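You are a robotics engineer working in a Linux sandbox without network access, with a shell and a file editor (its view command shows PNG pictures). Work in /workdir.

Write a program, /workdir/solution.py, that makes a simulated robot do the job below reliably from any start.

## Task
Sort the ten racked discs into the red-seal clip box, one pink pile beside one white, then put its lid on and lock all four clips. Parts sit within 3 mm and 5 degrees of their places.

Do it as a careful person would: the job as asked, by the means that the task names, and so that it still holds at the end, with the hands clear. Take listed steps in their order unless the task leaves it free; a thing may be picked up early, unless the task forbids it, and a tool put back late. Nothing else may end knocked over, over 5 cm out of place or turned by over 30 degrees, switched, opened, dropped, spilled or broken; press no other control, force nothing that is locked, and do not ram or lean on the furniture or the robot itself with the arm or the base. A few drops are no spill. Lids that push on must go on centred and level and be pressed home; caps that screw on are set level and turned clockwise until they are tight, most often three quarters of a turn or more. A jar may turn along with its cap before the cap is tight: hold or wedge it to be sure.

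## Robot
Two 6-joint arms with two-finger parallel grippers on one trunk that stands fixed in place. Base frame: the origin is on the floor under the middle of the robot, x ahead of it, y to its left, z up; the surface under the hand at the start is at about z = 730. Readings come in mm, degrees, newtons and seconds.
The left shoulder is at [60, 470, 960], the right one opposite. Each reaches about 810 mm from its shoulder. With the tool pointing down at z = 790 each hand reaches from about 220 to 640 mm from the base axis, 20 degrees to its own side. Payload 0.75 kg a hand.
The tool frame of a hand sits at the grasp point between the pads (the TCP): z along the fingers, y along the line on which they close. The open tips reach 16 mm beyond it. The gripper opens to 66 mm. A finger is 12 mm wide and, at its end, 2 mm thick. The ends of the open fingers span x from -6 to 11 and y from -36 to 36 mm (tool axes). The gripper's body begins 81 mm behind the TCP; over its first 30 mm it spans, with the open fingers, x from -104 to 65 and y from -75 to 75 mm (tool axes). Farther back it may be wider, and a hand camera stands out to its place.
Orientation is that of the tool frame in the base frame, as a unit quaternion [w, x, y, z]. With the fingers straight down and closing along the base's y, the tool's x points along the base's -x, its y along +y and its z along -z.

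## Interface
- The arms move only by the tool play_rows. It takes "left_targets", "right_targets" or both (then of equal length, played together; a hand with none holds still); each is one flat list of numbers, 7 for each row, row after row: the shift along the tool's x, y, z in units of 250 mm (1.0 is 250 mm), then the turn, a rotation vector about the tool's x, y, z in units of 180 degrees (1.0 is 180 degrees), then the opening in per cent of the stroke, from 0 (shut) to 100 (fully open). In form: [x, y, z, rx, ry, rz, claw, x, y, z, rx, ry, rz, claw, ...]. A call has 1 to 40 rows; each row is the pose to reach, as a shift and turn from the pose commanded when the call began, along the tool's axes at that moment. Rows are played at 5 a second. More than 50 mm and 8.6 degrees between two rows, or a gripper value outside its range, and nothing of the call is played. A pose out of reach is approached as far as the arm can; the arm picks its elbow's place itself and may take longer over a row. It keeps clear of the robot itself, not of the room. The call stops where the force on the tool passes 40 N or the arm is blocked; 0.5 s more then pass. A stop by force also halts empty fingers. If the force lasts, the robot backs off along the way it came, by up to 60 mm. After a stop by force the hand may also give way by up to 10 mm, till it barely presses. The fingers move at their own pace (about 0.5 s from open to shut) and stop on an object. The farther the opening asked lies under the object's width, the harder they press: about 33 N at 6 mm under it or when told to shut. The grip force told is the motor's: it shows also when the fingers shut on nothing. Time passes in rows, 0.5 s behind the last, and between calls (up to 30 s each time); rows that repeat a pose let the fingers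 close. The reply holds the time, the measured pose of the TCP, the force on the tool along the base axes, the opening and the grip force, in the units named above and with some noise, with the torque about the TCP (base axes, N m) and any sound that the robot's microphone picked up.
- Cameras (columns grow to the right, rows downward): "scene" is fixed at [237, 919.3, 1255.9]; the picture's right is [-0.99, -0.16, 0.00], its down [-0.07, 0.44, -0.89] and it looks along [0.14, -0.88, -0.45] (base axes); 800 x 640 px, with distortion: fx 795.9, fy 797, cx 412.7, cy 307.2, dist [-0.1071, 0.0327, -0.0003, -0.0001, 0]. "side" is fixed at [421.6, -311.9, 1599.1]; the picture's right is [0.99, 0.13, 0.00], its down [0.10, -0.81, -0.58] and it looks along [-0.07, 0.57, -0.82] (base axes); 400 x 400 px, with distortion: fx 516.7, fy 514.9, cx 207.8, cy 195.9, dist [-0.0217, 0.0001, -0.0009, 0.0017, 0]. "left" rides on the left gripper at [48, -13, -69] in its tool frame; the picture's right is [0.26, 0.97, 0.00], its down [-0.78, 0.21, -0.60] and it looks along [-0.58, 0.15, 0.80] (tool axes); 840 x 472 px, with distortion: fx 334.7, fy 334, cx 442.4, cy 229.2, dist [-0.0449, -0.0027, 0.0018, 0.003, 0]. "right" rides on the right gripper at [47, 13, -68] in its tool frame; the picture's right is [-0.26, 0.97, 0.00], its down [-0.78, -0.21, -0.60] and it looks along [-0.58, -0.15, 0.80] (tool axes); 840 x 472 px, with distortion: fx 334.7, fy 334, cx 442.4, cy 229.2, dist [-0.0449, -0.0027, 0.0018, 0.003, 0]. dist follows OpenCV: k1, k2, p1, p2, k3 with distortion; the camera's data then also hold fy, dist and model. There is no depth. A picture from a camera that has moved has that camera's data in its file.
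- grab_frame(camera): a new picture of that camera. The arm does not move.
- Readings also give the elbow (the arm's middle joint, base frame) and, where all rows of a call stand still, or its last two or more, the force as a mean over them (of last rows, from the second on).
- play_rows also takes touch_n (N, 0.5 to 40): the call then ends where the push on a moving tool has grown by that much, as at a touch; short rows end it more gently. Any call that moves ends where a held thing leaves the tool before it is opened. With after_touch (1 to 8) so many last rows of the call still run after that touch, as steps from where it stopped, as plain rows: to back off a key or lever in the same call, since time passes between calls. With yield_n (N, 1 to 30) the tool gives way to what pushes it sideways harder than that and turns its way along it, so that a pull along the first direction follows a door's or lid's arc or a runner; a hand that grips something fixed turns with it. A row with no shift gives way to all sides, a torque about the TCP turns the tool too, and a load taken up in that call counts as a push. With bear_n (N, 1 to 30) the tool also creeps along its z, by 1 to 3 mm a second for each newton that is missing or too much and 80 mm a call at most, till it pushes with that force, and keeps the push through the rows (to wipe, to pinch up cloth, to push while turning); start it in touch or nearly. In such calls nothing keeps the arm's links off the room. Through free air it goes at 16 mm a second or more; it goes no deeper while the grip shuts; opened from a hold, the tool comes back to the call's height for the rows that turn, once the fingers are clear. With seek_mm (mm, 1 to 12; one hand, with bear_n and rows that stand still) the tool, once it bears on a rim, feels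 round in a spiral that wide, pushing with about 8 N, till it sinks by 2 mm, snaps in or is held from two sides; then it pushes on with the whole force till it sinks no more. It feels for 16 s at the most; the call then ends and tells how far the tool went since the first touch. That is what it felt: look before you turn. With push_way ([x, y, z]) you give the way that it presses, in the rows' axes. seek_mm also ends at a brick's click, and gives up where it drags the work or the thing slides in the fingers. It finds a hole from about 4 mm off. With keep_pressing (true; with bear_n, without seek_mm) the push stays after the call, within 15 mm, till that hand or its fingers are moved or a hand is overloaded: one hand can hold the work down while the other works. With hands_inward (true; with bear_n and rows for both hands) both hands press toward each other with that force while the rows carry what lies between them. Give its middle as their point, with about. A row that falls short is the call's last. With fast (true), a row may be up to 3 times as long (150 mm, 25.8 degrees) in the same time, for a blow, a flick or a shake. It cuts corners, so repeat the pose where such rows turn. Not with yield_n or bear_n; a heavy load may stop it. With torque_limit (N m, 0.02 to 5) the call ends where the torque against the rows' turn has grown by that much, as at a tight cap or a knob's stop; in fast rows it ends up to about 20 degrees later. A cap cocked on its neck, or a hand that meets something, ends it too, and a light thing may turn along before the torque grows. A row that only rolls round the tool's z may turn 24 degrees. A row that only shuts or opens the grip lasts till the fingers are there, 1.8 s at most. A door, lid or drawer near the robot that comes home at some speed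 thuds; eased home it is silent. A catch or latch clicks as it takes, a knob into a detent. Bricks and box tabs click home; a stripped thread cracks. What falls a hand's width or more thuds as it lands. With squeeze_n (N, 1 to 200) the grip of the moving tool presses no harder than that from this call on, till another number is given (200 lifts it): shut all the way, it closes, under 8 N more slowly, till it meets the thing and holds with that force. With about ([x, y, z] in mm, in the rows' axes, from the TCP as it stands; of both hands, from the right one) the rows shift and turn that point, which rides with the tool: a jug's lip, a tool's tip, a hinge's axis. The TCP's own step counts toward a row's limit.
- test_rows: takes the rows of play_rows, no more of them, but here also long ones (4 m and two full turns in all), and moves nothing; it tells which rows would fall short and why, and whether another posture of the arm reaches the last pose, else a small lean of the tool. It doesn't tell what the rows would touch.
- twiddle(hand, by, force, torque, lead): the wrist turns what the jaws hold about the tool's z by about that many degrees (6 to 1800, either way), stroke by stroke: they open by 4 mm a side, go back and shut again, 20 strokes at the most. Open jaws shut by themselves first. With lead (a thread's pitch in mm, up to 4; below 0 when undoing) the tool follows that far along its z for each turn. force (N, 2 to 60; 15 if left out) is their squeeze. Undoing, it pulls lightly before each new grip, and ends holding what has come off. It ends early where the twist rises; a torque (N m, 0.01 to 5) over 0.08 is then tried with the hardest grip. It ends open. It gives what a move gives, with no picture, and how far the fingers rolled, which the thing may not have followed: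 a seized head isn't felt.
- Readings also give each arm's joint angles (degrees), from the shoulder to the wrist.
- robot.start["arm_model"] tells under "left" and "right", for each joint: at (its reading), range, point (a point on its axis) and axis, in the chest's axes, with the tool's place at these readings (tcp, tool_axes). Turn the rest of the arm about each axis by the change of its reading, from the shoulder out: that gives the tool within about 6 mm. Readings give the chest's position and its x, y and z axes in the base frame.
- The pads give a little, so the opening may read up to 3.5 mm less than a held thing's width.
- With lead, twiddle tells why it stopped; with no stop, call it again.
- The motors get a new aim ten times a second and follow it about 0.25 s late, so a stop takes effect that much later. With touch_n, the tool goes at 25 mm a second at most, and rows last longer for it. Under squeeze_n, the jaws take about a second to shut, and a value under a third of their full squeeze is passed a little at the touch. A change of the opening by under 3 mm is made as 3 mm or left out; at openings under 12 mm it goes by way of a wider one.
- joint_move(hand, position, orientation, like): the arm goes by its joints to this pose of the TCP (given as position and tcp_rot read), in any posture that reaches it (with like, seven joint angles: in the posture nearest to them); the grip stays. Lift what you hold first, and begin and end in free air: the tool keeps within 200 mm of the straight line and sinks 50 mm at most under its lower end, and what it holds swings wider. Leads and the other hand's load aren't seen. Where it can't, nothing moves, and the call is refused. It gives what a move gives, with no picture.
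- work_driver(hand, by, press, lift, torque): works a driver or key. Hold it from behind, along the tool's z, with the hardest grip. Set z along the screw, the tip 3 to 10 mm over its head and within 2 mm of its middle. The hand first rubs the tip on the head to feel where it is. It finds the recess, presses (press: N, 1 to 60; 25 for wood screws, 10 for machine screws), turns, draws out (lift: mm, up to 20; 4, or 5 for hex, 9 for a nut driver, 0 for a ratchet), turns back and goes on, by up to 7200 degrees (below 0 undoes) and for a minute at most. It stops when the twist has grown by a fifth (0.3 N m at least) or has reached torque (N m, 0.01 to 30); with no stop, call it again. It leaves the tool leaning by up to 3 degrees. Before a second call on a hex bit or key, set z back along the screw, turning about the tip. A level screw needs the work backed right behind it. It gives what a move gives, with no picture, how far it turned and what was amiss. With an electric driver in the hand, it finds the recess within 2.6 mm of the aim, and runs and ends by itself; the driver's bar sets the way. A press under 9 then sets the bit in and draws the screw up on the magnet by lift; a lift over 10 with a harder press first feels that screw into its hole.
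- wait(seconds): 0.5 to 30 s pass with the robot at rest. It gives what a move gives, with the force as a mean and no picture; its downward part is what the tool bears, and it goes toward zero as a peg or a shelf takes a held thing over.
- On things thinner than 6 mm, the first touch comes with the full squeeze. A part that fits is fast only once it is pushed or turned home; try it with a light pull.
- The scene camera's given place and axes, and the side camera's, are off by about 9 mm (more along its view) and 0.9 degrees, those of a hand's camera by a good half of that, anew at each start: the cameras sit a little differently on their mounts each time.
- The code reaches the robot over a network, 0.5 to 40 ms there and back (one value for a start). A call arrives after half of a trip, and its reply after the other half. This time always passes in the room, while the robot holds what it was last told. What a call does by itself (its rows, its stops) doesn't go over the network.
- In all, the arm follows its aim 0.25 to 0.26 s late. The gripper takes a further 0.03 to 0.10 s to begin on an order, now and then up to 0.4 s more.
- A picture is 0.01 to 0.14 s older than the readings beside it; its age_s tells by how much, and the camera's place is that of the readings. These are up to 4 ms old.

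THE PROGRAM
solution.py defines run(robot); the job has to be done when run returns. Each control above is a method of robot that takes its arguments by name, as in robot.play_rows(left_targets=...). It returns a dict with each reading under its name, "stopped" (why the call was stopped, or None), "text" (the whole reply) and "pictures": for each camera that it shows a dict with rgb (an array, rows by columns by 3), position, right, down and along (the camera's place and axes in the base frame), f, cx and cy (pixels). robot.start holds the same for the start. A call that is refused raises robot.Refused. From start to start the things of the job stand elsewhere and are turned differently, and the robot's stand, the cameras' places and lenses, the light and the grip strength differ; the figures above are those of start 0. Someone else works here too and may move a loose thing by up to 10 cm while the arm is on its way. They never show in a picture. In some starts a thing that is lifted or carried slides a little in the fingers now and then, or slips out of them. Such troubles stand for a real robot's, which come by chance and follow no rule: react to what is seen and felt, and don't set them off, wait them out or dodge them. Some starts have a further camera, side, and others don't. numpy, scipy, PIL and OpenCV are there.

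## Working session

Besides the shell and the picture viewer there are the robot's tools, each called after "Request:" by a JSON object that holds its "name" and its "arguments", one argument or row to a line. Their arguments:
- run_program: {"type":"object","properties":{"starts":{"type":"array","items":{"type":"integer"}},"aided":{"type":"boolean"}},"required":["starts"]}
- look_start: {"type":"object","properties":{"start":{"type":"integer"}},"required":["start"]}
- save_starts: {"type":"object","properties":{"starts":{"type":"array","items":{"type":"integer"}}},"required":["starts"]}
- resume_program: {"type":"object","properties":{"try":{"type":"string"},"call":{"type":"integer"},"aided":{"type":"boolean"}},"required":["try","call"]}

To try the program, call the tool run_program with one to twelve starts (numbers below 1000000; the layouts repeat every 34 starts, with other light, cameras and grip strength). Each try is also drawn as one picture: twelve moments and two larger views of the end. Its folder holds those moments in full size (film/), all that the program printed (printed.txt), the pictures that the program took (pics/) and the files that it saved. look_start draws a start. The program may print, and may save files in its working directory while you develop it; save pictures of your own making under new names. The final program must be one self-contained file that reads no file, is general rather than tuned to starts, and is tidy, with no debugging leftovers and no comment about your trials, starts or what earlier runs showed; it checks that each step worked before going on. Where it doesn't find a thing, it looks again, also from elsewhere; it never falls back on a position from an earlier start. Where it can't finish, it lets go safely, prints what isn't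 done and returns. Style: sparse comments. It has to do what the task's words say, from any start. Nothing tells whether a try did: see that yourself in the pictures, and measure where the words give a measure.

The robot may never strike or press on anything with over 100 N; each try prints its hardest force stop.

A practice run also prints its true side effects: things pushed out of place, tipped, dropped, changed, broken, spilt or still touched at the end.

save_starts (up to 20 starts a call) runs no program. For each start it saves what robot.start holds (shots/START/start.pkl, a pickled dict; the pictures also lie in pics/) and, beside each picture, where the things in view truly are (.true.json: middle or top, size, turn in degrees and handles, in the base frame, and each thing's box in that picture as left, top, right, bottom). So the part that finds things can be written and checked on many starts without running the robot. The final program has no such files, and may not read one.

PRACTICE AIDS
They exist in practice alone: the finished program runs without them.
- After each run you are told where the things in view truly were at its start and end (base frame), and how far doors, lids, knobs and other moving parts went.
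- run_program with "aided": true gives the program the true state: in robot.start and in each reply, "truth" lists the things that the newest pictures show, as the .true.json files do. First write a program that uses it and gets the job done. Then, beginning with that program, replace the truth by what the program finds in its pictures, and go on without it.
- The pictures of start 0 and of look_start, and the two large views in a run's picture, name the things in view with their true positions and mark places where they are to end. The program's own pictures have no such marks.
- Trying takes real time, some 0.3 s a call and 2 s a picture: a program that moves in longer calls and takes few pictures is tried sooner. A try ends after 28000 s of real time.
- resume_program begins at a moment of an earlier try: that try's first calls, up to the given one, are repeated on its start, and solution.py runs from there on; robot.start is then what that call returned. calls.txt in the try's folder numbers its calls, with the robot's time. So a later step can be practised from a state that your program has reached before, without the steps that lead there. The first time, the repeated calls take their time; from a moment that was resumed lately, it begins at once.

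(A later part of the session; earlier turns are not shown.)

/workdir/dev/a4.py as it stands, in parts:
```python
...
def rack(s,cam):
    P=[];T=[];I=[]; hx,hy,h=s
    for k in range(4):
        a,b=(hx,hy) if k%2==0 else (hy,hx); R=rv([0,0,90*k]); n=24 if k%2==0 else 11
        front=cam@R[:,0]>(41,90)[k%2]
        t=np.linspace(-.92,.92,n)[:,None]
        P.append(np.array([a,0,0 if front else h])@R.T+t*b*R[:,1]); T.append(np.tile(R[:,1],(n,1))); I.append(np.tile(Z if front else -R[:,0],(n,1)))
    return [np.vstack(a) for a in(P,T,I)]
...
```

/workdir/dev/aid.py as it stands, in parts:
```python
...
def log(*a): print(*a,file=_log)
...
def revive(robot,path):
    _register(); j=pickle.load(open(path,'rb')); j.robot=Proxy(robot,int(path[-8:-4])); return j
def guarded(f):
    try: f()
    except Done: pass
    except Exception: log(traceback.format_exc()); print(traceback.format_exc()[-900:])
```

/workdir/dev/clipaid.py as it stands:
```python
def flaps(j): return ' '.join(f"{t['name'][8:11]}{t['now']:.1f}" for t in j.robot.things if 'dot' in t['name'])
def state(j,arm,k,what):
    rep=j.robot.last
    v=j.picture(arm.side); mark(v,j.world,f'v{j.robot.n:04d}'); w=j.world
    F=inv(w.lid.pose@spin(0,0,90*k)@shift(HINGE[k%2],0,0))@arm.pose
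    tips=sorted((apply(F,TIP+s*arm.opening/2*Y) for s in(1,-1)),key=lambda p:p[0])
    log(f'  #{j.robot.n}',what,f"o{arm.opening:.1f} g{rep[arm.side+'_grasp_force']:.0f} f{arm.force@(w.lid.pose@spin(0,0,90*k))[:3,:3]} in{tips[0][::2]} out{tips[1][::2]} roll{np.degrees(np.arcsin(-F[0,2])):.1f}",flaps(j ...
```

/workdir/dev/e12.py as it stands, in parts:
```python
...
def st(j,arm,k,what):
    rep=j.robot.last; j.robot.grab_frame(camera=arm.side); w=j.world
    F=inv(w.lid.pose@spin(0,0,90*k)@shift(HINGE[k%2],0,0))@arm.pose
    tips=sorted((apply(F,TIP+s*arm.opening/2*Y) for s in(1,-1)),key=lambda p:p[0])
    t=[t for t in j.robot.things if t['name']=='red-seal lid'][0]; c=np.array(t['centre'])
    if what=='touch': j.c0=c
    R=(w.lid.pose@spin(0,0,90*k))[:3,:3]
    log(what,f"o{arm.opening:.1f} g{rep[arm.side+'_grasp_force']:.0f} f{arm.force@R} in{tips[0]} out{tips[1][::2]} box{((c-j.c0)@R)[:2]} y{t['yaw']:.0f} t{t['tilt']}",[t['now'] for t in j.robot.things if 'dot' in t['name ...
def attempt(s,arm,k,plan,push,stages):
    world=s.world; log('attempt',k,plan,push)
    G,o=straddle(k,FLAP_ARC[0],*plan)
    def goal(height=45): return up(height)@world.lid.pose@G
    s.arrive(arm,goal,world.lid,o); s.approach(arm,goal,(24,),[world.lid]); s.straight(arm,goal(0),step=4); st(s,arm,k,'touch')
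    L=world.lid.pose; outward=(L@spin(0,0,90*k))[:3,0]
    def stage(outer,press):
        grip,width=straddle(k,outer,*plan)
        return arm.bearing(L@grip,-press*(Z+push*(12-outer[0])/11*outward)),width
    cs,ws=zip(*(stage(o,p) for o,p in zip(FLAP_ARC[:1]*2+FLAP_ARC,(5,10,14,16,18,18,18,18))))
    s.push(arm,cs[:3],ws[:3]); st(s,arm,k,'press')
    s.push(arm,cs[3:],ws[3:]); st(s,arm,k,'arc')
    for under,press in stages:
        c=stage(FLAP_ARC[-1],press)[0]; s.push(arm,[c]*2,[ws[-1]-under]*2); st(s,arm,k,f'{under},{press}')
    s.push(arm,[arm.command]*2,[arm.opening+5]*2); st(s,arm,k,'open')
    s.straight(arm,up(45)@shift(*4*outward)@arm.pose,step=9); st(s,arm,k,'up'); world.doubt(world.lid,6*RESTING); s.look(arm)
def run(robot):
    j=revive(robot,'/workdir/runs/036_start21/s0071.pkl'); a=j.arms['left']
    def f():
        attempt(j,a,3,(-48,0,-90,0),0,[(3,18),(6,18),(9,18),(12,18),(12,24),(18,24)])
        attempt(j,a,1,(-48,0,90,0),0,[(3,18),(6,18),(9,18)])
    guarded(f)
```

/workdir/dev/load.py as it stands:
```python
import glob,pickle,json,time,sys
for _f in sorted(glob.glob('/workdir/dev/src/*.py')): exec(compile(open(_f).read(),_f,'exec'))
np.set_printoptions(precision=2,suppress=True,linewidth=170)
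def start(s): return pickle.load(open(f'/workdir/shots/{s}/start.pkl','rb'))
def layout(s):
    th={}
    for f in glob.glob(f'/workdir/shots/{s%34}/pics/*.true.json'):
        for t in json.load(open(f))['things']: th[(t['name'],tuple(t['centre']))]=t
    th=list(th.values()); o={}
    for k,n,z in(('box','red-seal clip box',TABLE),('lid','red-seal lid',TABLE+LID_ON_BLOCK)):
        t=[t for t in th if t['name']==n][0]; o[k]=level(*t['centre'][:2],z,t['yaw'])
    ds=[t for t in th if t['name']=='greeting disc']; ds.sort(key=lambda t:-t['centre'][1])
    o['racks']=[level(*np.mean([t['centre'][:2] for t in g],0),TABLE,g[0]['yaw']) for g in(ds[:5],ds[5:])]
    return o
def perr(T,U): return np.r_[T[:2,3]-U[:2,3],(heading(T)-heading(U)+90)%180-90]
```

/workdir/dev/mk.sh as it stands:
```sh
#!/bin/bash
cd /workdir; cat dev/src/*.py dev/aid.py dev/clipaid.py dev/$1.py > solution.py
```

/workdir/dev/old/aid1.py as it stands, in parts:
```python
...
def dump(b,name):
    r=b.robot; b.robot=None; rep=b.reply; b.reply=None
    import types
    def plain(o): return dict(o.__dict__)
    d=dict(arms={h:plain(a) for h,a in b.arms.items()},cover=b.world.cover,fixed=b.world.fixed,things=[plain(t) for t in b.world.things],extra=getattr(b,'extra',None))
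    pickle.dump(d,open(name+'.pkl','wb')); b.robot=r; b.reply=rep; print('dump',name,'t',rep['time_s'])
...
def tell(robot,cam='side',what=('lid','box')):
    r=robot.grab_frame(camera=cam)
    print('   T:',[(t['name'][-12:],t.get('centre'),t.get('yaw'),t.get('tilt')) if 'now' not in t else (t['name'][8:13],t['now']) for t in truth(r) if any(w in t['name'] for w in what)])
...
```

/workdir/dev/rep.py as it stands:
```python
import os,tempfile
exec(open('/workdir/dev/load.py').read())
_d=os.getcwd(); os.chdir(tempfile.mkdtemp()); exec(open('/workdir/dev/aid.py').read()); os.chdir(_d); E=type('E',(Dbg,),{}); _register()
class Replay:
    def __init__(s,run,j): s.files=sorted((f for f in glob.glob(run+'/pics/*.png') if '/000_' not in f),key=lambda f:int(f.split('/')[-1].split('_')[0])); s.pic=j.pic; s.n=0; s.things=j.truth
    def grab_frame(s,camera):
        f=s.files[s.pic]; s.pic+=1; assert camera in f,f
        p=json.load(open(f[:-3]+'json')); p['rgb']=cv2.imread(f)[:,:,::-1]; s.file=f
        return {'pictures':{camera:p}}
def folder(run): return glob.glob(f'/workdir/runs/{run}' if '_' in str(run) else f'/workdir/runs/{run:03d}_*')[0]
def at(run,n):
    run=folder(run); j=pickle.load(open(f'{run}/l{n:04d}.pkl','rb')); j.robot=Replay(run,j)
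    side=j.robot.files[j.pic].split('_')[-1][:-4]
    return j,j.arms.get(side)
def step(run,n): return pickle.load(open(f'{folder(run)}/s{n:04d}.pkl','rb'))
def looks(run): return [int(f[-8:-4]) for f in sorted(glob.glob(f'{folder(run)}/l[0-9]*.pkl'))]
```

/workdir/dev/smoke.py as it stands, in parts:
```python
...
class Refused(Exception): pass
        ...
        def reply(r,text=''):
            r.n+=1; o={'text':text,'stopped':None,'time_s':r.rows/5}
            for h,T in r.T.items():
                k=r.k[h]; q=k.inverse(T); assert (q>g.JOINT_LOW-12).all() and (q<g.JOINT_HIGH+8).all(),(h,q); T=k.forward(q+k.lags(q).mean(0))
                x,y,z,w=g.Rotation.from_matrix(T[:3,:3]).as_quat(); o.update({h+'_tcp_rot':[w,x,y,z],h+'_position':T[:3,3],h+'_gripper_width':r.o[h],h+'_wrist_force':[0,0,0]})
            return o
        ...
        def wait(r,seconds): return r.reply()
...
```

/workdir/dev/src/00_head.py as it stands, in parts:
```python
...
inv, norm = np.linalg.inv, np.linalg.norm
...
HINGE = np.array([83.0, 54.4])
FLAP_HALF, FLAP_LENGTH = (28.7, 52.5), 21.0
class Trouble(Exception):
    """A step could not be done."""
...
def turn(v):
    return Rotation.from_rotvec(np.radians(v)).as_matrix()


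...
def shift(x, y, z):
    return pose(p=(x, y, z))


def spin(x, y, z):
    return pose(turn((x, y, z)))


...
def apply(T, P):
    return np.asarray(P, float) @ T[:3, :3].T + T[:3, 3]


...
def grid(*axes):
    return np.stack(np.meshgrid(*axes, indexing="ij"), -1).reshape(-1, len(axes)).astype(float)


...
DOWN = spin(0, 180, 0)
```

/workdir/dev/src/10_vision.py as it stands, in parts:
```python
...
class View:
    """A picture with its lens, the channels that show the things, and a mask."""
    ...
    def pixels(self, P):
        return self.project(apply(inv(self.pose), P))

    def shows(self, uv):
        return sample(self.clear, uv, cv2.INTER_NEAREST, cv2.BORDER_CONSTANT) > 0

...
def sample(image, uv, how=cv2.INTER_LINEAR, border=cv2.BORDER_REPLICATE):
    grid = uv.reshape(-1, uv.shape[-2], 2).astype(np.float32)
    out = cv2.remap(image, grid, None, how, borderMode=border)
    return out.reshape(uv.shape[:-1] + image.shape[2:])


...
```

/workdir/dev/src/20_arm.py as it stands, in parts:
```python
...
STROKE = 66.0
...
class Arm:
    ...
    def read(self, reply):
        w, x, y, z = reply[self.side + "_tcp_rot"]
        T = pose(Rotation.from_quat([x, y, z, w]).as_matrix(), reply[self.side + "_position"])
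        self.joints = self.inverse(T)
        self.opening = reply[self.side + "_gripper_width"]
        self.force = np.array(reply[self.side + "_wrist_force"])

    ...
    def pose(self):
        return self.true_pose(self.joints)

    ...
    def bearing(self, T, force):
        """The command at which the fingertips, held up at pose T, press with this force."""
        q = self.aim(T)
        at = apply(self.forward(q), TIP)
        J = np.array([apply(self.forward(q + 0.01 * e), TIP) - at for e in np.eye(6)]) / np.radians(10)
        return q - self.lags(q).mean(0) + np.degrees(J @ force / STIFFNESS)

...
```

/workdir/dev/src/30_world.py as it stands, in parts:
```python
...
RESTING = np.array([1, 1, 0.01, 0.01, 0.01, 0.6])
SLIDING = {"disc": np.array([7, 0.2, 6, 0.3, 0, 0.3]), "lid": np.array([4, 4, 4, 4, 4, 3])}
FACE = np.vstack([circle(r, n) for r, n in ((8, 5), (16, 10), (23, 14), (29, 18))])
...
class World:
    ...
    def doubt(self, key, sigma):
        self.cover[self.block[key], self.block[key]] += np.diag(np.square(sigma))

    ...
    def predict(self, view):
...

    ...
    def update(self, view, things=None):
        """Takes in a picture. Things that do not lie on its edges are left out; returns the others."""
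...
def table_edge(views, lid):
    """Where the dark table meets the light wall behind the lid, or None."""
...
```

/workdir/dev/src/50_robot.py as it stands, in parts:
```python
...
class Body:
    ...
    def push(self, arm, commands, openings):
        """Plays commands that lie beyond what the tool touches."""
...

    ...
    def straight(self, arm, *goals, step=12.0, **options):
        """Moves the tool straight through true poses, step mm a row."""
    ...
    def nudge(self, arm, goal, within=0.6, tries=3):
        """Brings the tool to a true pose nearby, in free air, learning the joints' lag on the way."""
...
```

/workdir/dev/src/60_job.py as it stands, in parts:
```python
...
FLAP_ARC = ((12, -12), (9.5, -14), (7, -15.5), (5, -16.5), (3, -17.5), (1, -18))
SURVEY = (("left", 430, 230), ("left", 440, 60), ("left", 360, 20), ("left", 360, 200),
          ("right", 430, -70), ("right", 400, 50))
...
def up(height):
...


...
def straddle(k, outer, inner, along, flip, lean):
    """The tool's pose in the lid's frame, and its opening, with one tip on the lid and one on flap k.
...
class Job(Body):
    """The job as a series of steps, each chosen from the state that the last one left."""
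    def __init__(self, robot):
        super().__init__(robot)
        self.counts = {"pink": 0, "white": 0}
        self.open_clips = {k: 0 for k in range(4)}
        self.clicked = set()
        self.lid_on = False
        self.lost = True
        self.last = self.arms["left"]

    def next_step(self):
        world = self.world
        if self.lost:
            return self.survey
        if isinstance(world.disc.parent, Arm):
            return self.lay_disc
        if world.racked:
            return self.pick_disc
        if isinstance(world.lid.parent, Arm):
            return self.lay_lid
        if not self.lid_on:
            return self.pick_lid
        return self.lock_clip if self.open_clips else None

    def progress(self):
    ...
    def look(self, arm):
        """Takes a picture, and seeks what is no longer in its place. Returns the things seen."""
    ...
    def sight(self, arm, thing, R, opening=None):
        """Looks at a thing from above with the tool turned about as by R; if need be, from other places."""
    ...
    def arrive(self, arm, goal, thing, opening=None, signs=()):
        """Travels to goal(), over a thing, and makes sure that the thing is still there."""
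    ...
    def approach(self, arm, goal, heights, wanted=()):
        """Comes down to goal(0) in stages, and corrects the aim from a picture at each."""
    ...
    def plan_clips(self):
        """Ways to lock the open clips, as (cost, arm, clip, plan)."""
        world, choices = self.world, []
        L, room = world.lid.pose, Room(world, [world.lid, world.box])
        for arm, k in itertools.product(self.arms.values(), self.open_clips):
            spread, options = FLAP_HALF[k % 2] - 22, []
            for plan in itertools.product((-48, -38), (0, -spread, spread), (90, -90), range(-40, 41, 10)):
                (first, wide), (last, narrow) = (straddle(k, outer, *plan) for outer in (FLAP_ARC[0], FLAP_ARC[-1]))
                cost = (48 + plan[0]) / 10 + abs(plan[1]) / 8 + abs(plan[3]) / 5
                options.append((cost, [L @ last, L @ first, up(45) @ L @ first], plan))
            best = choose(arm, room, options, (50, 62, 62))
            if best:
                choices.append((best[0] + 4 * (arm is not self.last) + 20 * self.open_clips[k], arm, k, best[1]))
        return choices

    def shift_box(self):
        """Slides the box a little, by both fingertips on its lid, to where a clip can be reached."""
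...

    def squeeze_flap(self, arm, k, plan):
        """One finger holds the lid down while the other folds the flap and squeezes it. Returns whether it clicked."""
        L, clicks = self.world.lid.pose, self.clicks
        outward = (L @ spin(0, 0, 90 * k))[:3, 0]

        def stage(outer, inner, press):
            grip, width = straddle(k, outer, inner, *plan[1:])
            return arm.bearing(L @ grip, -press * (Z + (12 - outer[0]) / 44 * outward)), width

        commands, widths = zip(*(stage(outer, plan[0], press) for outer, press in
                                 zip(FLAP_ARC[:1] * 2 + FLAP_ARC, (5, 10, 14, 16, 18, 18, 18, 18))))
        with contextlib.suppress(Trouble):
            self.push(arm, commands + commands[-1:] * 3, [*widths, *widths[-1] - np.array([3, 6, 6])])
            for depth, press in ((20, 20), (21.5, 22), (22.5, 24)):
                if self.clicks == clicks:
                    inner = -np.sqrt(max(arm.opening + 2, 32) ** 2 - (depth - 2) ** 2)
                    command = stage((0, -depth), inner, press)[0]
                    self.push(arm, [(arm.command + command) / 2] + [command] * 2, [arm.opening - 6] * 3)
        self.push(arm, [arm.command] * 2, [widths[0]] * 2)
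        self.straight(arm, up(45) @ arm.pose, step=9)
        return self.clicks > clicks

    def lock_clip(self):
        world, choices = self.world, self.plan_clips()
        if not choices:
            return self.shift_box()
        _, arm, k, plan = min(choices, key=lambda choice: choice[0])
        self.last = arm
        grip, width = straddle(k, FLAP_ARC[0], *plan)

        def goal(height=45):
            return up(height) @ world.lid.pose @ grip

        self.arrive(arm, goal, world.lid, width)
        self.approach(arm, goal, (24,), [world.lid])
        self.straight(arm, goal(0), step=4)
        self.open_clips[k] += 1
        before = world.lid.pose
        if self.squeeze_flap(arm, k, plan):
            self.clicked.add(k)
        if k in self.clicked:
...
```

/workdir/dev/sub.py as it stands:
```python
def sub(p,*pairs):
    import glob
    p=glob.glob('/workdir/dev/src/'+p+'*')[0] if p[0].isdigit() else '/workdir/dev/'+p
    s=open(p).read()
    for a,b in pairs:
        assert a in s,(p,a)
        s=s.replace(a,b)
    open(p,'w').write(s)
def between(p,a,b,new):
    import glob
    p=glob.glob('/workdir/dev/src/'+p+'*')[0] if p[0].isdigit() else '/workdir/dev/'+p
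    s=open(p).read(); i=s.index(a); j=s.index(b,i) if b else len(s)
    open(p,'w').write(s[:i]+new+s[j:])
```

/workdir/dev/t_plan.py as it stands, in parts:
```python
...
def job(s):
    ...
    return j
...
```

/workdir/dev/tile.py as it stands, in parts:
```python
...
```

```bash
cd /workdir; head -8 runs/037_start21/log.txt | cut -c1-200; sed -n 70,80p runs/037_start21/calls.txt; python3 - <<'E'
import glob,json
for f in sorted(glob.glob('/workdir/runs/037_start21/pics/*.json'))[:4]: print(f)
E
python3 dev/tile.py 0.6 3 0.7 runs/036_start21/v0069.jpg $(ls runs/037_start21/v00*.jpg | head -2) $(ls runs/037_start21/pics/*left.png | sed -n 3p); ls runs/036_start21/v006*
```

```text
attempt 3 (-48, 0, -90, 0) 0
   #72 play_rows None ['time_s: 103.5', 'left_position: [240.3, 473.7, 1079.1]', 'left_tcp_rot: [-0.012, -0.004, 1.0, 0.01]', 'left_wrist_force: [0.0, -0.5, -0.9]', 'left_mean force: [0.65, 0.01, -0.1
   #73 play_rows None ["left joints allow a turn about the tool's z of: [180.0, -160.0]"]
  #74 l t0.1 o61.1 corr[-0.5  0.1  0.2] r0:27/27 !r1:22/30 lid:80/80 Elid[ 2.2  0.9 -0.5]
  #76 l t0.1 o61.1 corr[ 0.2  0.2 -0.1] r0:25/25 r1:18/25 lid:78/78 Elid[ 2.5  0.8 -0.3]
touch o61.1 g0 f[-0.8 -1.4  7.1] in[-48.2  -1.4  -0.6] out[ 12.1 -10.8] box[0. 0.] y-70 t0 [52.5]
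press o61.4 g1 f[-2.3 -7.5 13.4] in[-48.1  -1.4  -0.7] out[ 12.5 -10.9] box[0. 0.] y-70 t0 [52.5]
arc o51.8 g2 f[-1.2 -2.7 18.4] in[-47.6  -1.4  -0.7] out[  1.9 -16. ] box[0.8 0.5] y-70 t0 [52.5]
70 95.8 s play_rows
71 95.9 s grab_frame
72 103.5 s play_rows
73 107.6 s play_rows
74 107.6 s grab_frame
75 109.1 s play_rows
76 109.1 s grab_frame
77 110.3 s play_rows
78 111.5 s play_rows
79 112.6 s play_rows
80 114.5 s play_rows
/workdir/runs/037_start21/pics/088_right.json
/workdir/runs/037_start21/pics/092_left.json
/workdir/runs/037_start21/pics/095_left.json
/workdir/runs/037_start21/pics/100_left.json
runs/036_start21/v0069.jpg
```

View /workdir/dev/m.png

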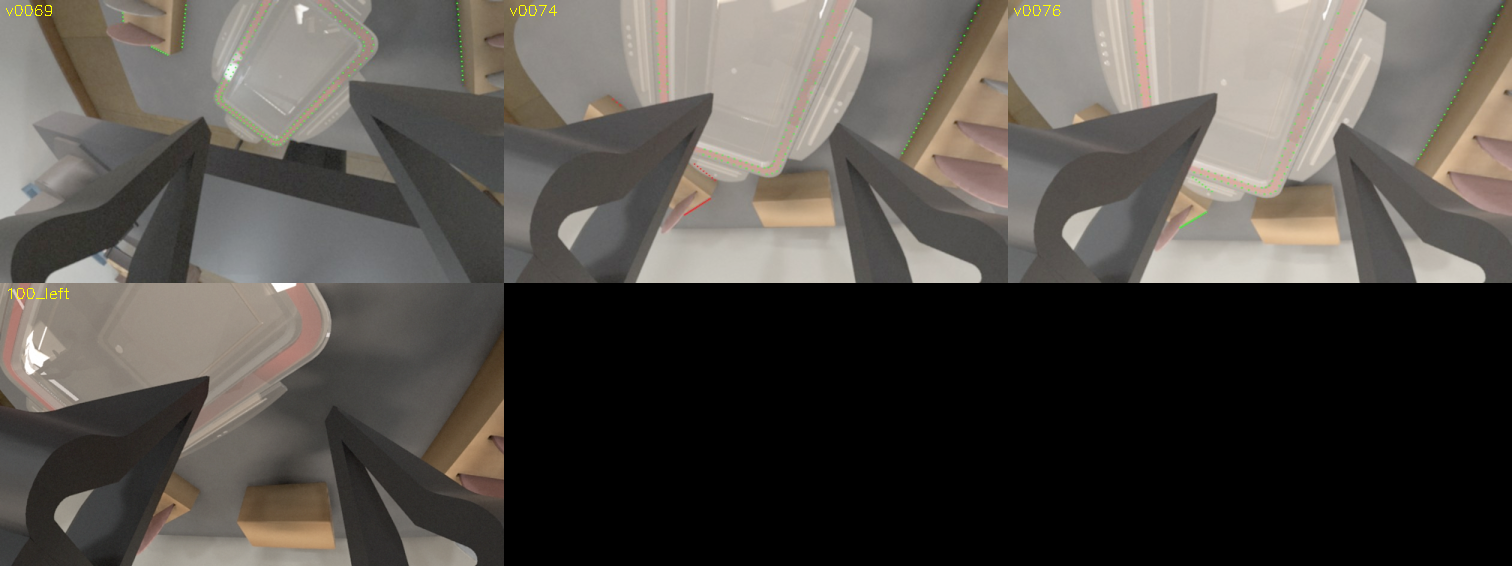

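```bash
cd /workdir; python3 - <<'E'
s=open('/workdir/dev/e12.py').read()
s=s[:s.index('def run(')]+'''def run(robot):
    j=revive(robot,'/workdir/runs/037_start21/l0076.pkl'); j.robot.n=75; a=j.arms['left']
    def f():
        j.look(a); G,o=straddle(3,FLAP_ARC[0],-48,0,-90,0); L=j.world.lid.pose
        j.robot.last=robot.wait(seconds=3); st(j,a,3,'touch')
        for h in (20,16,12,9,6,4,2,0,-2,-4):
            j.straight(a,up(h)@L@G,step=4); st(j,a,3,f'h{h}')
    guarded(f)
'''
open('/workdir/dev/e13.py','w').write(s)
E
dev/mk.sh e13
```

```text
(no output)
```

Request:
{"name": "resume_program", "arguments": {
  "try": "037_start21",
  "call": 75,
  "aided": true
}}

```text
start 21: the program ran to its end; ended at 123 s after 23 calls; force stops 0; side effects: red box/cap is still touched; picture: runs/038_start21/film.png
truly, at the start (base frame, mm): red-seal clip box middle [311.0, 50.0, 760.0], turned 148.0 degrees; greeting disc middle [349.0, 252.0, 775.0], turned -111.0 degrees; greeting disc middle [382.0, 239.0, 775.0], turned -111.0 degrees; greeting disc middle [416.0, 226.0, 775.0], turned -111.0 degrees; greeting disc middle [449.0, 213.0, 775.0], turned -111.0 degrees; greeting disc middle [483.0, 199.0, 775.0], turned -111.0 degrees; greeting disc middle [339.0, -179.0, 775.0], turned -64.0 degrees; greeting disc middle [371.0, -163.0, 775.0], turned -64.0 degrees; greeting disc middle [404.0, -147.0, 775.0], turned -64.0 degrees; greeting disc middle [436.0, -131.0, 775.0], turned -64.0 degrees; greeting disc middle [468.0, -115.0, 775.0], turned -64.0 degrees; red-seal lid middle [489.0, 40.0, 776.0], turned -91.0 degrees; red lid four-dot clip middle [424.0, 42.0, 780.0], turned to 0.0 degrees (shut 90.0, open 0.0); red lid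 three-dot clip middle [491.0, 133.0, 780.0], turned to 0.0 degrees (shut 90.0, open 0.0); disc rack middle [416.0, 226.0, 744.0], turned -111.0 degrees; lid block middle [489.0, 40.0, 752.0], turned -91.0 degrees
truly, at the end (base frame, mm): red-seal clip box middle [314.0, 41.0, 760.0], turned 147.0 degrees; greeting disc middle [349.0, 252.0, 775.0], turned -111.0 degrees; greeting disc middle [382.0, 239.0, 775.0], turned -111.0 degrees; greeting disc middle [416.0, 226.0, 775.0], turned -111.0 degrees; greeting disc middle [449.0, 213.0, 775.0], turned -111.0 degrees; greeting disc middle [483.0, 199.0, 775.0], turned -111.0 degrees; greeting disc middle [339.0, -179.0, 775.0], turned -64.0 degrees; greeting disc middle [371.0, -163.0, 775.0], turned -64.0 degrees; greeting disc middle [404.0, -147.0, 775.0], turned -64.0 degrees; greeting disc middle [436.0, -131.0, 775.0], turned -64.0 degrees; greeting disc middle [468.0, -115.0, 775.0], turned -64.0 degrees; red-seal lid middle [314.0, 41.0, 792.0], turned -33.0 degrees; red lid two-dot clip middle [348.0, 92.0, 787.0], turned to 53.9 degrees (shut 90.0, open 0.0); red lid one-dot clip middle [391.0, -9.0, 795.0], turned to 0.0 degrees (shut 90.0, open 0.0); red lid three-dot clip middle [237.0, 92.0, 795.0], turned to 0.0 degrees (shut 90.0, open 0.0); red lid four-dot clip middle [278.0, -13.0, 795.0], turned to 0.0 degrees (shut 90.0, open 0.0)
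truly, parts that move: red lid four-dot clip turns from 90 (shut) to 0 (open) degrees: 0 at the start, 0 to 0 on the way, 0 at the end; red lid three-dot clip turns from 90 (shut) to 0 (open) degrees: 0 at the start, 0 to 0 on the way, 0 at the end; red lid one-dot clip turns from 90 (shut) to 0 (open) degrees: 0 at the start, 0 to 0 on the way, 0 at the end; red lid two-dot clip turns from 90 (shut) to 0 (open) degrees: 0 at the start, 0 to 53.9 on the way, 53.9 at the end
```

```bash
cd /workdir; grep -v " l t\| r t\|mean force\|taken" runs/038_start21/log.txt | sed -E 's/  +/ /g' | cut -c1-170
```

```text
touch o61.1 g0 f[-0.4 0. 4.5] in[-48.2 0.7 22.9] out[12. 12.5] box[0. 0.] y-33 t0 []
h20 o61.1 g0 f[ 4.8 12.1 2.5] in[-48.4 -0.8 19.1] out[11.9 9. ] box[0. 0.] y-33 t0 []
h16 o61.1 g0 f[-0.4 -0.4 4.8] in[-49.1 0.6 13.5] out[11.1 3.4] box[0. 0.] y-33 t0 [0.8]
h12 o61.1 g0 f[-0. -1.2 4.7] in[-48.2 -0.4 10.6] out[12.1 0.5] box[0. 0.] y-33 t0 [13.8]
h9 o61.1 g0 f[1. 1.7 4.2] in[-47.9 -0.2 7.9] out[12.4 -2.2] box[0. 0.] y-33 t0 [26.2]
h6 o61.1 g0 f[ 0.2 -0.6 4.1] in[-48.3 0.2 4.4] out[12. -5.7] box[0. 0.] y-33 t0 [41.3]
h4 o61.1 g0 f[ 3. 10.8 2.7] in[-49. -1.8 3. ] out[11.3 -7.3] box[0. 0.] y-33 t0 [48.3]
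h2 o61.1 g0 f[-0.8 -1.4 3.7] in[-47. -0.3 0.4] out[13.3 -9.5] box[0. 0.] y-33 t0 [48.8]
h0 o60.8 g0 f[1.6 3.3 6.5] in[-47.2 -0.1 -0.7] out[ 12.8 -10.6] box[0. 0.] y-33 t0 [51.8]
h-2 o61.1 g0 f[3.2 6.1 5.2] in[-50. -3.5 -0.5] out[ 10.2 -10.8] box[-2. -2.5] y-33 t0 [53.1]
h-4 o61.4 g1 f[-2.6 -9.5 10.6] in[-50.1 -3.7 -0.7] out[ 10.4 -11.3] box[-2.8 -3. ] y-33 t0 [53.9]
```

```bash
cd /workdir; python3 - <<'E'
s=open('/workdir/dev/e12.py').read()
s=s[:s.index('def attempt(')]+'''def lid(j):
    j.robot.grab_frame(camera='left'); t=[t for t in j.robot.things if t['name']=='red-seal lid'][0]; return np.r_[t['centre'][:2],t['yaw']]
def run(robot):
    j=revive(robot,'/workdir/runs/037_start21/l0076.pkl'); j.robot.n=75; a=j.arms['left']
    def f():
        j.look(a); G,o=straddle(3,FLAP_ARC[0],-48,0,-90,0); w=j.world
        j.nudge(a,up(24)@w.lid.pose@G)
        p=lid(j); j.straight(a,up(4)@w.lid.pose@G,step=4); log('h4',lid(j)-p,flaps(j))
        out=[]
        for i in range(36):
            j.straight(a,up(14)@a.pose,step=7); w.doubt(w.lid,3*RESTING)
            if w.lid not in j.look(a): j.sight(a,w.lid,a.pose[:3,:3])
            G,o=straddle(3,(17,-12),-43,0,-90,0)
            j.straight(a,up(14)@w.lid.pose@G,step=7)
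            p=lid(j); j.straight(a,up(-1.5*(i%3))@w.lid.pose@G,step=4); out.append(lid(j)-p)
        log(*[d.astype(int) for d in out],flaps(j))
    guarded(f)
'''
open('/workdir/dev/e13.py','w').write(s)
E
dev/mk.sh e13
```

```text
(no output)
```

Request:
{"name": "resume_program", "arguments": {
  "try": "037_start21",
  "call": 75,
  "aided": true
}}

```text
start 21: the program ran to its end; ended at 254 s after 223 calls; force stops 0; side effects: red box/cap is still touched; picture: runs/039_start21/film.png
truly, at the start (base frame, mm): red-seal clip box middle [311.0, 50.0, 760.0], turned 148.0 degrees; greeting disc middle [349.0, 252.0, 775.0], turned -111.0 degrees; greeting disc middle [382.0, 239.0, 775.0], turned -111.0 degrees; greeting disc middle [416.0, 226.0, 775.0], turned -111.0 degrees; greeting disc middle [449.0, 213.0, 775.0], turned -111.0 degrees; greeting disc middle [483.0, 199.0, 775.0], turned -111.0 degrees; greeting disc middle [339.0, -179.0, 775.0], turned -64.0 degrees; greeting disc middle [371.0, -163.0, 775.0], turned -64.0 degrees; greeting disc middle [404.0, -147.0, 775.0], turned -64.0 degrees; greeting disc middle [436.0, -131.0, 775.0], turned -64.0 degrees; greeting disc middle [468.0, -115.0, 775.0], turned -64.0 degrees; red-seal lid middle [489.0, 40.0, 776.0], turned -91.0 degrees; red lid four-dot clip middle [424.0, 42.0, 780.0], turned to 0.0 degrees (shut 90.0, open 0.0); red lid three-dot clip middle [491.0, 133.0, 780.0], turned to 0.0 degrees (shut 90.0, open 0.0); disc rack middle [416.0, 226.0, 744.0], turned -111.0 degrees; lid block middle [489.0, 40.0, 752.0], turned -91.0 degrees
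truly, at the end (base frame, mm): red-seal clip box middle [318.0, 29.0, 760.0], turned 146.0 degrees; greeting disc middle [349.0, 252.0, 775.0], turned -111.0 degrees; greeting disc middle [382.0, 239.0, 775.0], turned -111.0 degrees; greeting disc middle [416.0, 226.0, 775.0], turned -111.0 degrees; greeting disc middle [449.0, 213.0, 775.0], turned -111.0 degrees; greeting disc middle [483.0, 199.0, 775.0], turned -111.0 degrees; greeting disc middle [339.0, -179.0, 775.0], turned -64.0 degrees; greeting disc middle [371.0, -163.0, 775.0], turned -64.0 degrees; greeting disc middle [404.0, -147.0, 775.0], turned -64.0 degrees; greeting disc middle [436.0, -131.0, 775.0], turned -64.0 degrees; greeting disc middle [468.0, -115.0, 775.0], turned -64.0 degrees; red-seal lid middle [318.0, 29.0, 792.0], turned -34.0 degrees; red lid two-dot clip middle [352.0, 80.0, 788.0], turned to 48.7 degrees (shut 90.0, open 0.0); red lid one-dot clip middle [394.0, -23.0, 795.0], turned to 0.0 degrees (shut 90.0, open 0.0); red lid three-dot clip middle [241.0, 81.0, 795.0], turned to 0.0 degrees (shut 90.0, open 0.0); red lid four-dot clip middle [281.0, -25.0, 795.0], turned to 0.1 degrees (shut 90.0, open 0.0)
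truly, parts that move: red lid four-dot clip turns from 90 (shut) to 0 (open) degrees: 0 at the start, 0 to 0.1 on the way, 0.1 at the end; red lid three-dot clip turns from 90 (shut) to 0 (open) degrees: 0 at the start, 0 to 0 on the way, 0 at the end; red lid one-dot clip turns from 90 (shut) to 0 (open) degrees: 0 at the start, 0 to 0 on the way, 0 at the end; red lid two-dot clip turns from 90 (shut) to 0 (open) degrees: 0 at the start, 0 to 48.7 on the way, 48.7 at the end
```

```bash
cd /workdir; grep -v " l t\| r t\|mean force\|taken" runs/039_start21/log.txt | sed -E 's/  +/ /g' | cut -c1-900
```

```text
h4 [0. 0. 0.] two48.6 one0.0 thr0.0 fou0.0
[0 0 0] [0 0 0] [ 0 -1 0] [ 1 -1 0] [1 0 0] [0 0 0] [ 0 -1 0] [ 0 -1 0] [0 0 0] [0 0 0] [0 0 0] [0 0 0] [ 1 -1 0] [0 0 0] [ 0 -1 0] [ 0 -1 0] [ 0 -1 0] [ 0 -1 -1] [0 0 0] [ 0 -1 0] [ 0 -1 -1] [0 0 0] [1 0 0] [ 0 -1 0] [0 0 0] [ 0 -1 0] [0 0 0] [0 0 0] [ 0 -1 0] [ 0 -1 0] [0 0 0] [0 0 0] [ 0 -1 0] [ 0 -1 0] [0 0 0] [ 1 -1 0] two48.7 one0.0 thr0.0 fou0.1
```

```bash
cd /workdir; sed -n 72,82p runs/036_start21/calls.txt | tr '\n' ';'; python3 - <<'E'
s=open('/workdir/dev/e13.py').read()
s=s[:s.index('def run(')]+'''def run(robot):
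    j=revive(robot,'/workdir/runs/037_start21/l0076.pkl'); j.robot.n=75; a=j.arms['left']
    def f():
        j.look(a); G,o=straddle(3,FLAP_ARC[0],-48,0.3,-90,0); w=j.world
        j.nudge(a,up(24)@w.lid.pose@G)
        j.straight(a,w.lid.pose@G,step=4); log(j.robot.reply['text'].split('right_pos')[0][:300],j.robot.n); log('h0',lid(j),flaps(j))
    guarded(f)
'''
open('/workdir/dev/e13.py','w').write(s)
E
dev/mk.sh e13
```

```text
72 103.8 s play_rows;73 108.0 s play_rows;74 108.0 s grab_frame;75 109.5 s play_rows;76 109.5 s grab_frame;77 110.7 s play_rows;78 111.8 s play_rows;79 112.9 s play_rows;80 114.9 s play_rows;81 117.6 s play_rows;82 118.7 s play_rows;
```

Request:
{"name": "resume_program", "arguments": {
  "try": "037_start21",
  "call": 75,
  "aided": true
}}

```text
start 21: the program ran to its end; ended at 115 s after 6 calls; force stops 0; side effects: red box/cap is still touched; red box flap2 is still touched; picture: runs/040_start21/film.png
truly, at the start (base frame, mm): red-seal clip box middle [311.0, 50.0, 760.0], turned 148.0 degrees; greeting disc middle [349.0, 252.0, 775.0], turned -111.0 degrees; greeting disc middle [382.0, 239.0, 775.0], turned -111.0 degrees; greeting disc middle [416.0, 226.0, 775.0], turned -111.0 degrees; greeting disc middle [449.0, 213.0, 775.0], turned -111.0 degrees; greeting disc middle [483.0, 199.0, 775.0], turned -111.0 degrees; greeting disc middle [339.0, -179.0, 775.0], turned -64.0 degrees; greeting disc middle [371.0, -163.0, 775.0], turned -64.0 degrees; greeting disc middle [404.0, -147.0, 775.0], turned -64.0 degrees; greeting disc middle [436.0, -131.0, 775.0], turned -64.0 degrees; greeting disc middle [468.0, -115.0, 775.0], turned -64.0 degrees; red-seal lid middle [489.0, 40.0, 776.0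], turned -91.0 degrees; red lid four-dot clip middle [424.0, 42.0, 780.0], turned to 0.0 degrees (shut 90.0, open 0.0); red lid three-dot clip middle [491.0, 133.0, 780.0], turned to 0.0 degrees (shut 90.0, open 0.0); disc rack middle [416.0, 226.0, 744.0], turned -111.0 degrees; lid block middle [489.0, 40.0, 752.0], turned -91.0 degrees
truly, at the end (base frame, mm): red-seal clip box middle [313.0, 45.0, 760.0], turned 147.0 degrees; greeting disc middle [349.0, 252.0, 775.0], turned -111.0 degrees; greeting disc middle [382.0, 239.0, 775.0], turned -111.0 degrees; greeting disc middle [416.0, 226.0, 775.0], turned -111.0 degrees; greeting disc middle [449.0, 213.0, 775.0], turned -111.0 degrees; greeting disc middle [483.0, 199.0, 775.0], turned -111.0 degrees; greeting disc middle [339.0, -179.0, 775.0], turned -64.0 degrees; greeting disc middle [371.0, -163.0, 775.0], turned -64.0 degrees; greeting disc middle [404.0, -147.0, 775.0], turned -64.0 degrees; greeting disc middle [436.0, -131.0, 775.0], turned -64.0 degrees; greeting disc middle [468.0, -115.0, 775.0], turned -64.0 degrees; red-seal lid middle [313.0, 45.0, 792.0], turned -33.0 degrees; red lid two-dot clip middle [346.0, 96.0, 787.0], turned to 56.0 degrees (shut 90.0, open 0.0); red lid one-dot clip middle [390.0, -5.0, 795.0], turned to 0.0 degrees (shut 90.0, open 0.0); red lid four-dot clip middle [277.0, -9.0, 795.0], turned to 0.0 degrees (shut 90.0, open 0.0); red lid three-dot clip middle [235.0, 95.0, 795.0], turned to 0.0 degrees (shut 90.0, open 0.0)
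truly, parts that move: red lid four-dot clip turns from 90 (shut) to 0 (open) degrees: 0 at the start, 0 to 0 on the way, 0 at the end; red lid three-dot clip turns from 90 (shut) to 0 (open) degrees: 0 at the start, 0 to 0 on the way, 0 at the end; red lid one-dot clip turns from 90 (shut) to 0 (open) degrees: 0 at the start, 0 to 0 on the way, 0 at the end; red lid two-dot clip turns from 90 (shut) to 0 (open) degrees: 0 at the start, 0 to 56 on the way, 56 at the end
```

```bash
cd /workdir; grep -v " l t\| r t\|mean force\|taken" runs/040_start21/log.txt | sed -E 's/  +/ /g' | cut -c1-300; tail -5 runs/040_start21/calls.txt
```

```text
time_s: 114.7
left_position: [338.7, 78.3, 803.5]
left_tcp_rot: [-0.032, 0.284, 0.956, -0.071]
left_wrist_force: [1.2, 0.8, 6.1]
left_torque: [0.24, 0.16, -0.1]
left_gripper_width: 61.1
left_grasp_force: 0.0
left_joint angles: [50.9, 36.1, 0.0, 87.6, 10.9, 55.3, 11.6]
left_elbow: [202.0, 296.0, 1167 80
h0 [313. 45. -33.] two56.0 one0.0 fou0.0 thr0.0
77 110.3 s play_rows
78 111.5 s play_rows
79 112.6 s play_rows
80 114.7 s play_rows
81 114.8 s grab_frame
```

```bash
cd /workdir; sed -n 1,75p dev/src/10_vision.py
```

```text
# ------------------------------------------------------------------ vision

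SOFTNESS = {"light": 0.4, "red": 1.2, "wood": 1.0, "any": 0.4}


class View:
    """A picture with its lens, the channels that show the things, and a mask."""

    def __init__(self, name, picture):
        self.name = name
        self.focal = np.array([picture["f"], picture.get("fy", picture["f"])])
        self.centre = np.array([picture["cx"], picture["cy"]])
        self.dist = np.array(picture.get("dist", np.zeros(5)), float)
        axes = np.array([picture["right"], picture["down"], picture["along"]]).T
        self.given = pose(Rotation.from_matrix(axes).as_matrix(), picture["position"])
        self.pose = self.given
        self.rgb = cv2.GaussianBlur(np.asarray(picture["rgb"], np.float32), (0, 0), 0.8)
        r, g, b = cv2.split(self.rgb)
        total = r + g + b + 30
        light = np.log(total)
        red = 2 * (r - g - np.maximum(g - b, 0)) / total
        wood = 3 * (g - b) / total
        self.channels = {"light": light, "red": red, "wood": wood,
                         "any": cv2.merge([0.7 * light, red, wood])}
        self.floor = {name: 0.012 + 2.5 * grain(self.channels[name]) for name in ("light", "red", "wood")}
        self.floor["any"] = 1.2 * self.floor["light"]
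        self.clear = np.zeros(light.shape, np.uint8)
        self.clear[4:-4, 4:-4] = 1

    def project(self, P):
        """Pixels of points given in the camera's frame."""
        z = np.maximum(P[..., 2], 1)
        x, y = P[..., 0] / z, P[..., 1] / z
        r = np.minimum(x * x + y * y, 2.6 if self.name in SIDES else 0.8)
        k1, k2, p1, p2, k3 = self.dist
        g = 1 + r * (k1 + r * (k2 + r * k3))
        uv = np.stack([x * g + 2 * p1 * x * y + p2 * (r + 2 * x * x),
                       y * g + p1 * (r + 2 * y * y) + 2 * p2 * x * y], -1)
        return np.where(P[..., 2:] > 5, uv * self.focal + self.centre, -1000)

    def pixels(self, P):
        return self.project(apply(inv(self.pose), P))

    def shows(self, uv):
        return sample(self.clear, uv, cv2.INTER_NEAREST, cv2.BORDER_CONSTANT) > 0

    def hide(self, P, margin=3):
        """Masks the convex hull of points given in the camera's frame."""
        P = P[P[:, 2] > 5]
        if len(P) > 2:
            hull = cv2.convexHull(np.clip(self.project(P), -4000, 4000).astype(np.int32))
            cv2.fillConvexPoly(self.clear, hull, 0)
            cv2.polylines(self.clear, [hull], True, 0, 2 * margin + 1)


def grain(image):
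    image = cv2.blur(image, (1, 4))
    return 1.48 * float(np.median(abs(image[::3, 2:] - image[::3, :-2])))


def sample(image, uv, how=cv2.INTER_LINEAR, border=cv2.BORDER_REPLICATE):
    grid = uv.reshape(-1, uv.shape[-2], 2).astype(np.float32)
    out = cv2.remap(image, grid, None, how, borderMode=border)
    return out.reshape(uv.shape[:-1] + image.shape[2:])


class Edges:
    """Points on an outline, with tangents and directions to the brighter side."""

    def __init__(self, channel, points, tangents, inward):
        self.channel = channel
        self.points, self.tangents, self.inward = points, tangents, inward
```

```bash
cd /workdir; cat >> dev/src/30_world.py <<'E'


def flap_haze(view, lid, k):
    """How much lighter than the table it is where flap k would stand out; None if the picture cannot tell."""
    F = lid @ spin(0, 0, 90 * k) @ shift(HINGE[k % 2], 0, 1)
    eye = apply(inv(F), view.pose[:3, 3])
    P = grid((7, 10, 13, 26, 29, 32), np.linspace(-0.7, 0.7, 11) * FLAP_HALF[k % 2], (0,))
    uv = view.pixels(apply(F, P)).reshape(6, 11, 2)
    light, wood = (sample(view.channels[name], uv) for name in ("light", "wood"))
    usable = view.shows(uv).all(0) & (np.ptp(wood, axis=0) < 0.1) & (np.ptp(light[3:], axis=0) < 0.15)
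    if eye[0] > 0.15 * eye[2] or usable.sum() < 5:
        return None
    return np.median((light[:3].min(0) - light[3:].mean(0))[usable])
E
cat > dev/t_haze.py <<'E'
exec(open('/workdir/dev/rep.py').read())
rows=[]
for run in sys.argv[1:]:
    L=looks(run)
    for a,n in zip(L,L[1:]):
        j,arm=at(run,a); j2,_=at(run,n)
        w=j.world
        if w.lid.local is None or w.lid.parent is not None: continue
        if not hasattr(j,'clicked'): j.clicked=set()
        seen=Job.look(j,arm)
        if w.lid not in seen: continue
        for k in range(4):
            h=flap_haze(j.view,w.lid.pose,k); p=apply(w.lid.pose@spin(0,0,90*k),(HINGE[k%2],0,0))
            t=[t for t in j2.truth if 'dot' in t['name'] and norm(np.array(t['pivot'])-p)<25]
            if t: rows.append((run,a,k,t[0]['now'],h))
pickle.dump(rows,open('/tmp/haze.pkl','wb'))
for name,f in(('open',lambda a:a<45),('shut',lambda a:a>75)):
    R=[r for r in rows if f(r[3])]; H=np.array([r[4] for r in R if r[4] is not None])
    print(name,len(R),len(H),np.percentile(H,[0,1,5,25,50,75,95,99,100]).round(2).tolist())
    print([(r[0],r[1],r[2],r[3],round(float(r[4]),2)) for r in sorted((r for r in R if r[4] is not None),key=lambda r:r[4]*(1 if name=='open' else -1))[:6]])
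E
time python3 dev/t_haze.py 026_start3 026_start5 026_start8 026_start13 026_start18 026_start32 036_start5 036_start6 036_start7 036_start19 036_start21 036_start32
```

```text
open 736 202 [-0.07, -0.05, 0.08, 0.35, 0.43, 0.57, 0.89, 1.76, 1.77]
[('036_start21', 295, 2, -2.3, -0.07), ('036_start21', 270, 2, 0.2, -0.06), ('026_start8', 35, 3, 0.0, -0.05), ('036_start7', 35, 3, 0.0, -0.02), ('036_start7', 33, 3, 0.0, -0.0), ('036_start6', 37, 3, 0.0, -0.0)]
shut 278 125 [-0.31, -0.31, -0.24, -0.08, -0.01, 0.02, 0.14, 0.21, 1.32]
[('036_start21', 315, 1, 90.0, 1.32), ('036_start5', 111, 2, 90.0, 0.23), ('026_start3', 133, 2, 90.0, 0.16), ('036_start21', 227, 3, 90.0, 0.16), ('036_start6', 102, 3, 90.0, 0.15), ('036_start21', 86, 3, 90.0, 0.15)]
real	0m55.152s
user	1m32.064s
sys	0m2.264s
```

```bash
cd /workdir; python3 - <<'E'
exec(open('dev/sub.py').read())
sub('30',('np.array([7, 0.2, 6, 0.3, 0, 0.3])','np.array([1.2, 0.2, 6, 0.3, 0, 0.3])'))
sub('60',("        self.clicked = set()\n","        self.inspected = False\n"),
("        return self.lock_clip if self.open_clips else None\n","""        if self.open_clips:
            return self.lock_clip if min(self.open_clips.values()) < CLIP_TRIES else None
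        return None if self.inspected else self.inspect
"""),
("SURVEY = (","CLIP_TRIES = 4\nSURVEY = ("),
("            if best:\n                choices.append((best[0] + 4 * (arm is not self.last) + 20","            if best and self.open_clips[k] < CLIP_TRIES:\n                choices.append((best[0] + 4 * (arm is not self.last) + 20"))
between('60',"    def squeeze_flap(","def run(robot)",'''    def squeeze_flap(self, arm, k, plan):
        """One finger holds the lid down while the other folds the flap and squeezes it. Returns whether it clicked."""
        L, clicks = self.world.lid.pose, self.clicks
        outward = (L @ spin(0, 0, 90 * k))[:3, 0]

        def stage(outer, inner, press):
            grip, width = straddle(k, outer, inner, *plan[1:])
            return arm.bearing(L @ grip, -press * (Z + (12 - outer[0]) / 90 * outward)), width

        commands, widths = zip(*(stage(outer, plan[0], press) for outer, press in
                                 zip(FLAP_ARC[:1] * 2 + FLAP_ARC, (5, 10, 14, 17, 20, 20, 20, 20))))
        with contextlib.suppress(Trouble):
            self.push(arm, commands + commands[-1:] * 3, [*widths, *widths[-1] - np.array([3, 6, 6])])
            for depth, press in ((20, 22), (21.5, 24), (22.5, 25)):
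                if self.clicks == clicks:
                    inner = 2 - np.sqrt(max(arm.opening, 32) ** 2 - (depth - 2) ** 2)
                    command = stage((2, -depth), inner, press)[0]
                    self.push(arm, [(arm.command + command) / 2] + [command] * 2, [arm.opening - 6.5] * 3)
        self.push(arm, [arm.command] * 2, [arm.opening + 6] * 2)
        self.straight(arm, arm.pose @ up(-45), step=9)
        return self.clicks > clicks

    def lock_clip(self):
        world, choices = self.world, self.plan_clips()
        if not choices:
            return self.shift_box()
        _, arm, k, plan = min(choices, key=lambda choice: choice[0])
        self.last = arm
        grip, width = straddle(k, FLAP_ARC[0], *plan)

        def goal(height=45):
            return up(height) @ world.lid.pose @ grip

        self.arrive(arm, goal, world.lid, width)
        self.approach(arm, goal, (24,), [world.lid])
        self.straight(arm, goal(0), step=4)
        self.open_clips[k] += 1
        world.doubt(world.lid, 4 * RESTING)
        if not self.squeeze_flap(arm, k, plan):
            raise Trouble("a clip did not click")
        del self.open_clips[k]
        self.look(arm)

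    def inspect(self):
        """Looks down on the box to see that no flap has sprung open again."""
        world, arm, hazes = self.world, self.last, {k: [] for k in range(4)}
        for _ in range(4):
            self.sight(arm, world.lid, turn(-70 * np.sign(arm.joints[5] + 20) * arm.pose[:3, 2]) @ arm.pose[:3, :3], STROKE)
            for k, seen in hazes.items():
                haze = flap_haze(self.view, world.lid.pose, k)
                seen += [] if haze is None else [haze]
            if min(map(len, hazes.values())) >= 2:
                break
        self.open_clips = {k: 0 for k, seen in hazes.items() if seen and np.median(seen) > 0.18}
        self.inspected = not self.open_clips


''')
E
cat dev/t_wall.py | cut -c1-220
```

```text
exec(open('/workdir/dev/t_plan.py').read().split("if __name__")[0])
for s in range(34):
    j=job(s); w=j.world; o=f'{s:2d} lid {w.lid.pose[0,3]:.0f}'
    ds=[(d.rack.pose@d.seat) for d in w.racked]
    far=max(D[0,3]+75*abs(D[0,1]) for D in ds); near=min(D[0,3]-75*abs(D[0,1]) for D in ds)
    o+=f' palm {near:.0f}..{far:.0f} '
    for name in j.fixed:
        v=View(name,j.robot.start['pictures'][name]); w.predict(v); t=time.time(); seen=w.update(v)
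        e=table_edge([v],w.lid.pose)
        o+=f' | {name} '+' '.join(f'{t.kind[0]}{t.count}/{t.share:.1f}' for t in w.things[:4])+f' wall {e and round(e)} d={e and round(e-far)}'
    print(o,flush=True)
```

```bash
cd /workdir; python3 - <<'E'
exec(open('dev/sub.py').read())
sub('60',("""        for _ in range(4):
            self.sight(arm, world.lid, turn(-70 * np.sign(arm.joints[5] + 20) * arm.pose[:3, 2]) @ arm.pose[:3, :3], STROKE)
""","""        for yaw in (0, 60, -60, 120, -120):
            self.sight(arm, world.lid, turn(yaw * Z) @ DOWN[:3, :3], STROKE)
"""))
E
cat > dev/t_wall2.py <<'E'
exec(open('/workdir/dev/t_plan.py').read().split("if __name__")[0])
W={}
for s in range(34):
    j=job(s); w=j.world; es=[]
    for name in j.fixed:
        v=View(name,j.robot.start['pictures'][name]); w.predict(v); w.update(v); e=table_edge([v],w.lid.pose); es.append(e and round(e))
    far=max((d.rack.pose@d.seat)[0,3] for d in w.racked)
    print(f'{s}:lid{w.lid.pose[0,3]:.0f} far{far:.0f} {es}',end='; ')
E
python3 dev/t_wall2.py; for d in runs/018_* runs/026_* runs/036_*; do echo -n "${d#runs/}:$(grep -o 'wall=[0-9]*' $d/log.txt | tail -1 | cut -c6-) "; done
```

```text
0:lid564 far559 [634, 644]; 1:lid547 far522 [649, 641]; 2:lid577 far576 [683, 699]; 3:lid598 far528 [696, 700]; 4:lid511 far473 [585, 583]; 5:lid499 far411 [585, 585]; 6:lid473 far508 [585, 597]; 7:lid457 far471 [549, 533]; 8:lid507 far435 [585, 601]; 9:lid493 far472 [583, 595]; 10:lid555 far486 [647, 633]; 11:lid542 far578 [634, 650]; 12:lid562 far464 [646, 646]; 13:lid476 far463 [592, 580]; 14:lid514 far477 [586, 590]; 15:lid512 far475 [584, 592]; 16:lid511 far468 [587, 601]; 17:lid493 far404 [583, 581]; 18:lid585 far500 [687, 683]; 19:lid494 far524 [584, 582]; 20:lid487 far496 [585, 581]; 21:lid489 far483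 [587, 597]; 22:lid489 far495 [589, 579]; 23:lid481 far447 [585, 593]; 24:lid484 far471 [596, 706]; 25:lid503 far432 [585, 579]; 26:lid513 far516 [589, 593]; 27:lid573 far590 [687, 691]; 28:lid530 far525 [636, 648]; 29:lid585 far555 [749, 737]; 30:lid558 far496 [640, 648]; 31:lid505 far502 [585, 583]; 32:lid450 far415 [584, 584]; 33:lid496 far443 [584, 584]; 018_start1:636 018_start14:604 018_start18:686 018_start2:691 018_start29:729 018_start3:693 018_start4:581 018_start8:602 026_start13:604 026_start18:688 026_start3:689 026_start32:593 026_start5:587 026_start8:595 036_start19:604 036_start21:603 036_start32:592 036_start5:586 036_start6:598 036_start7:537 
```

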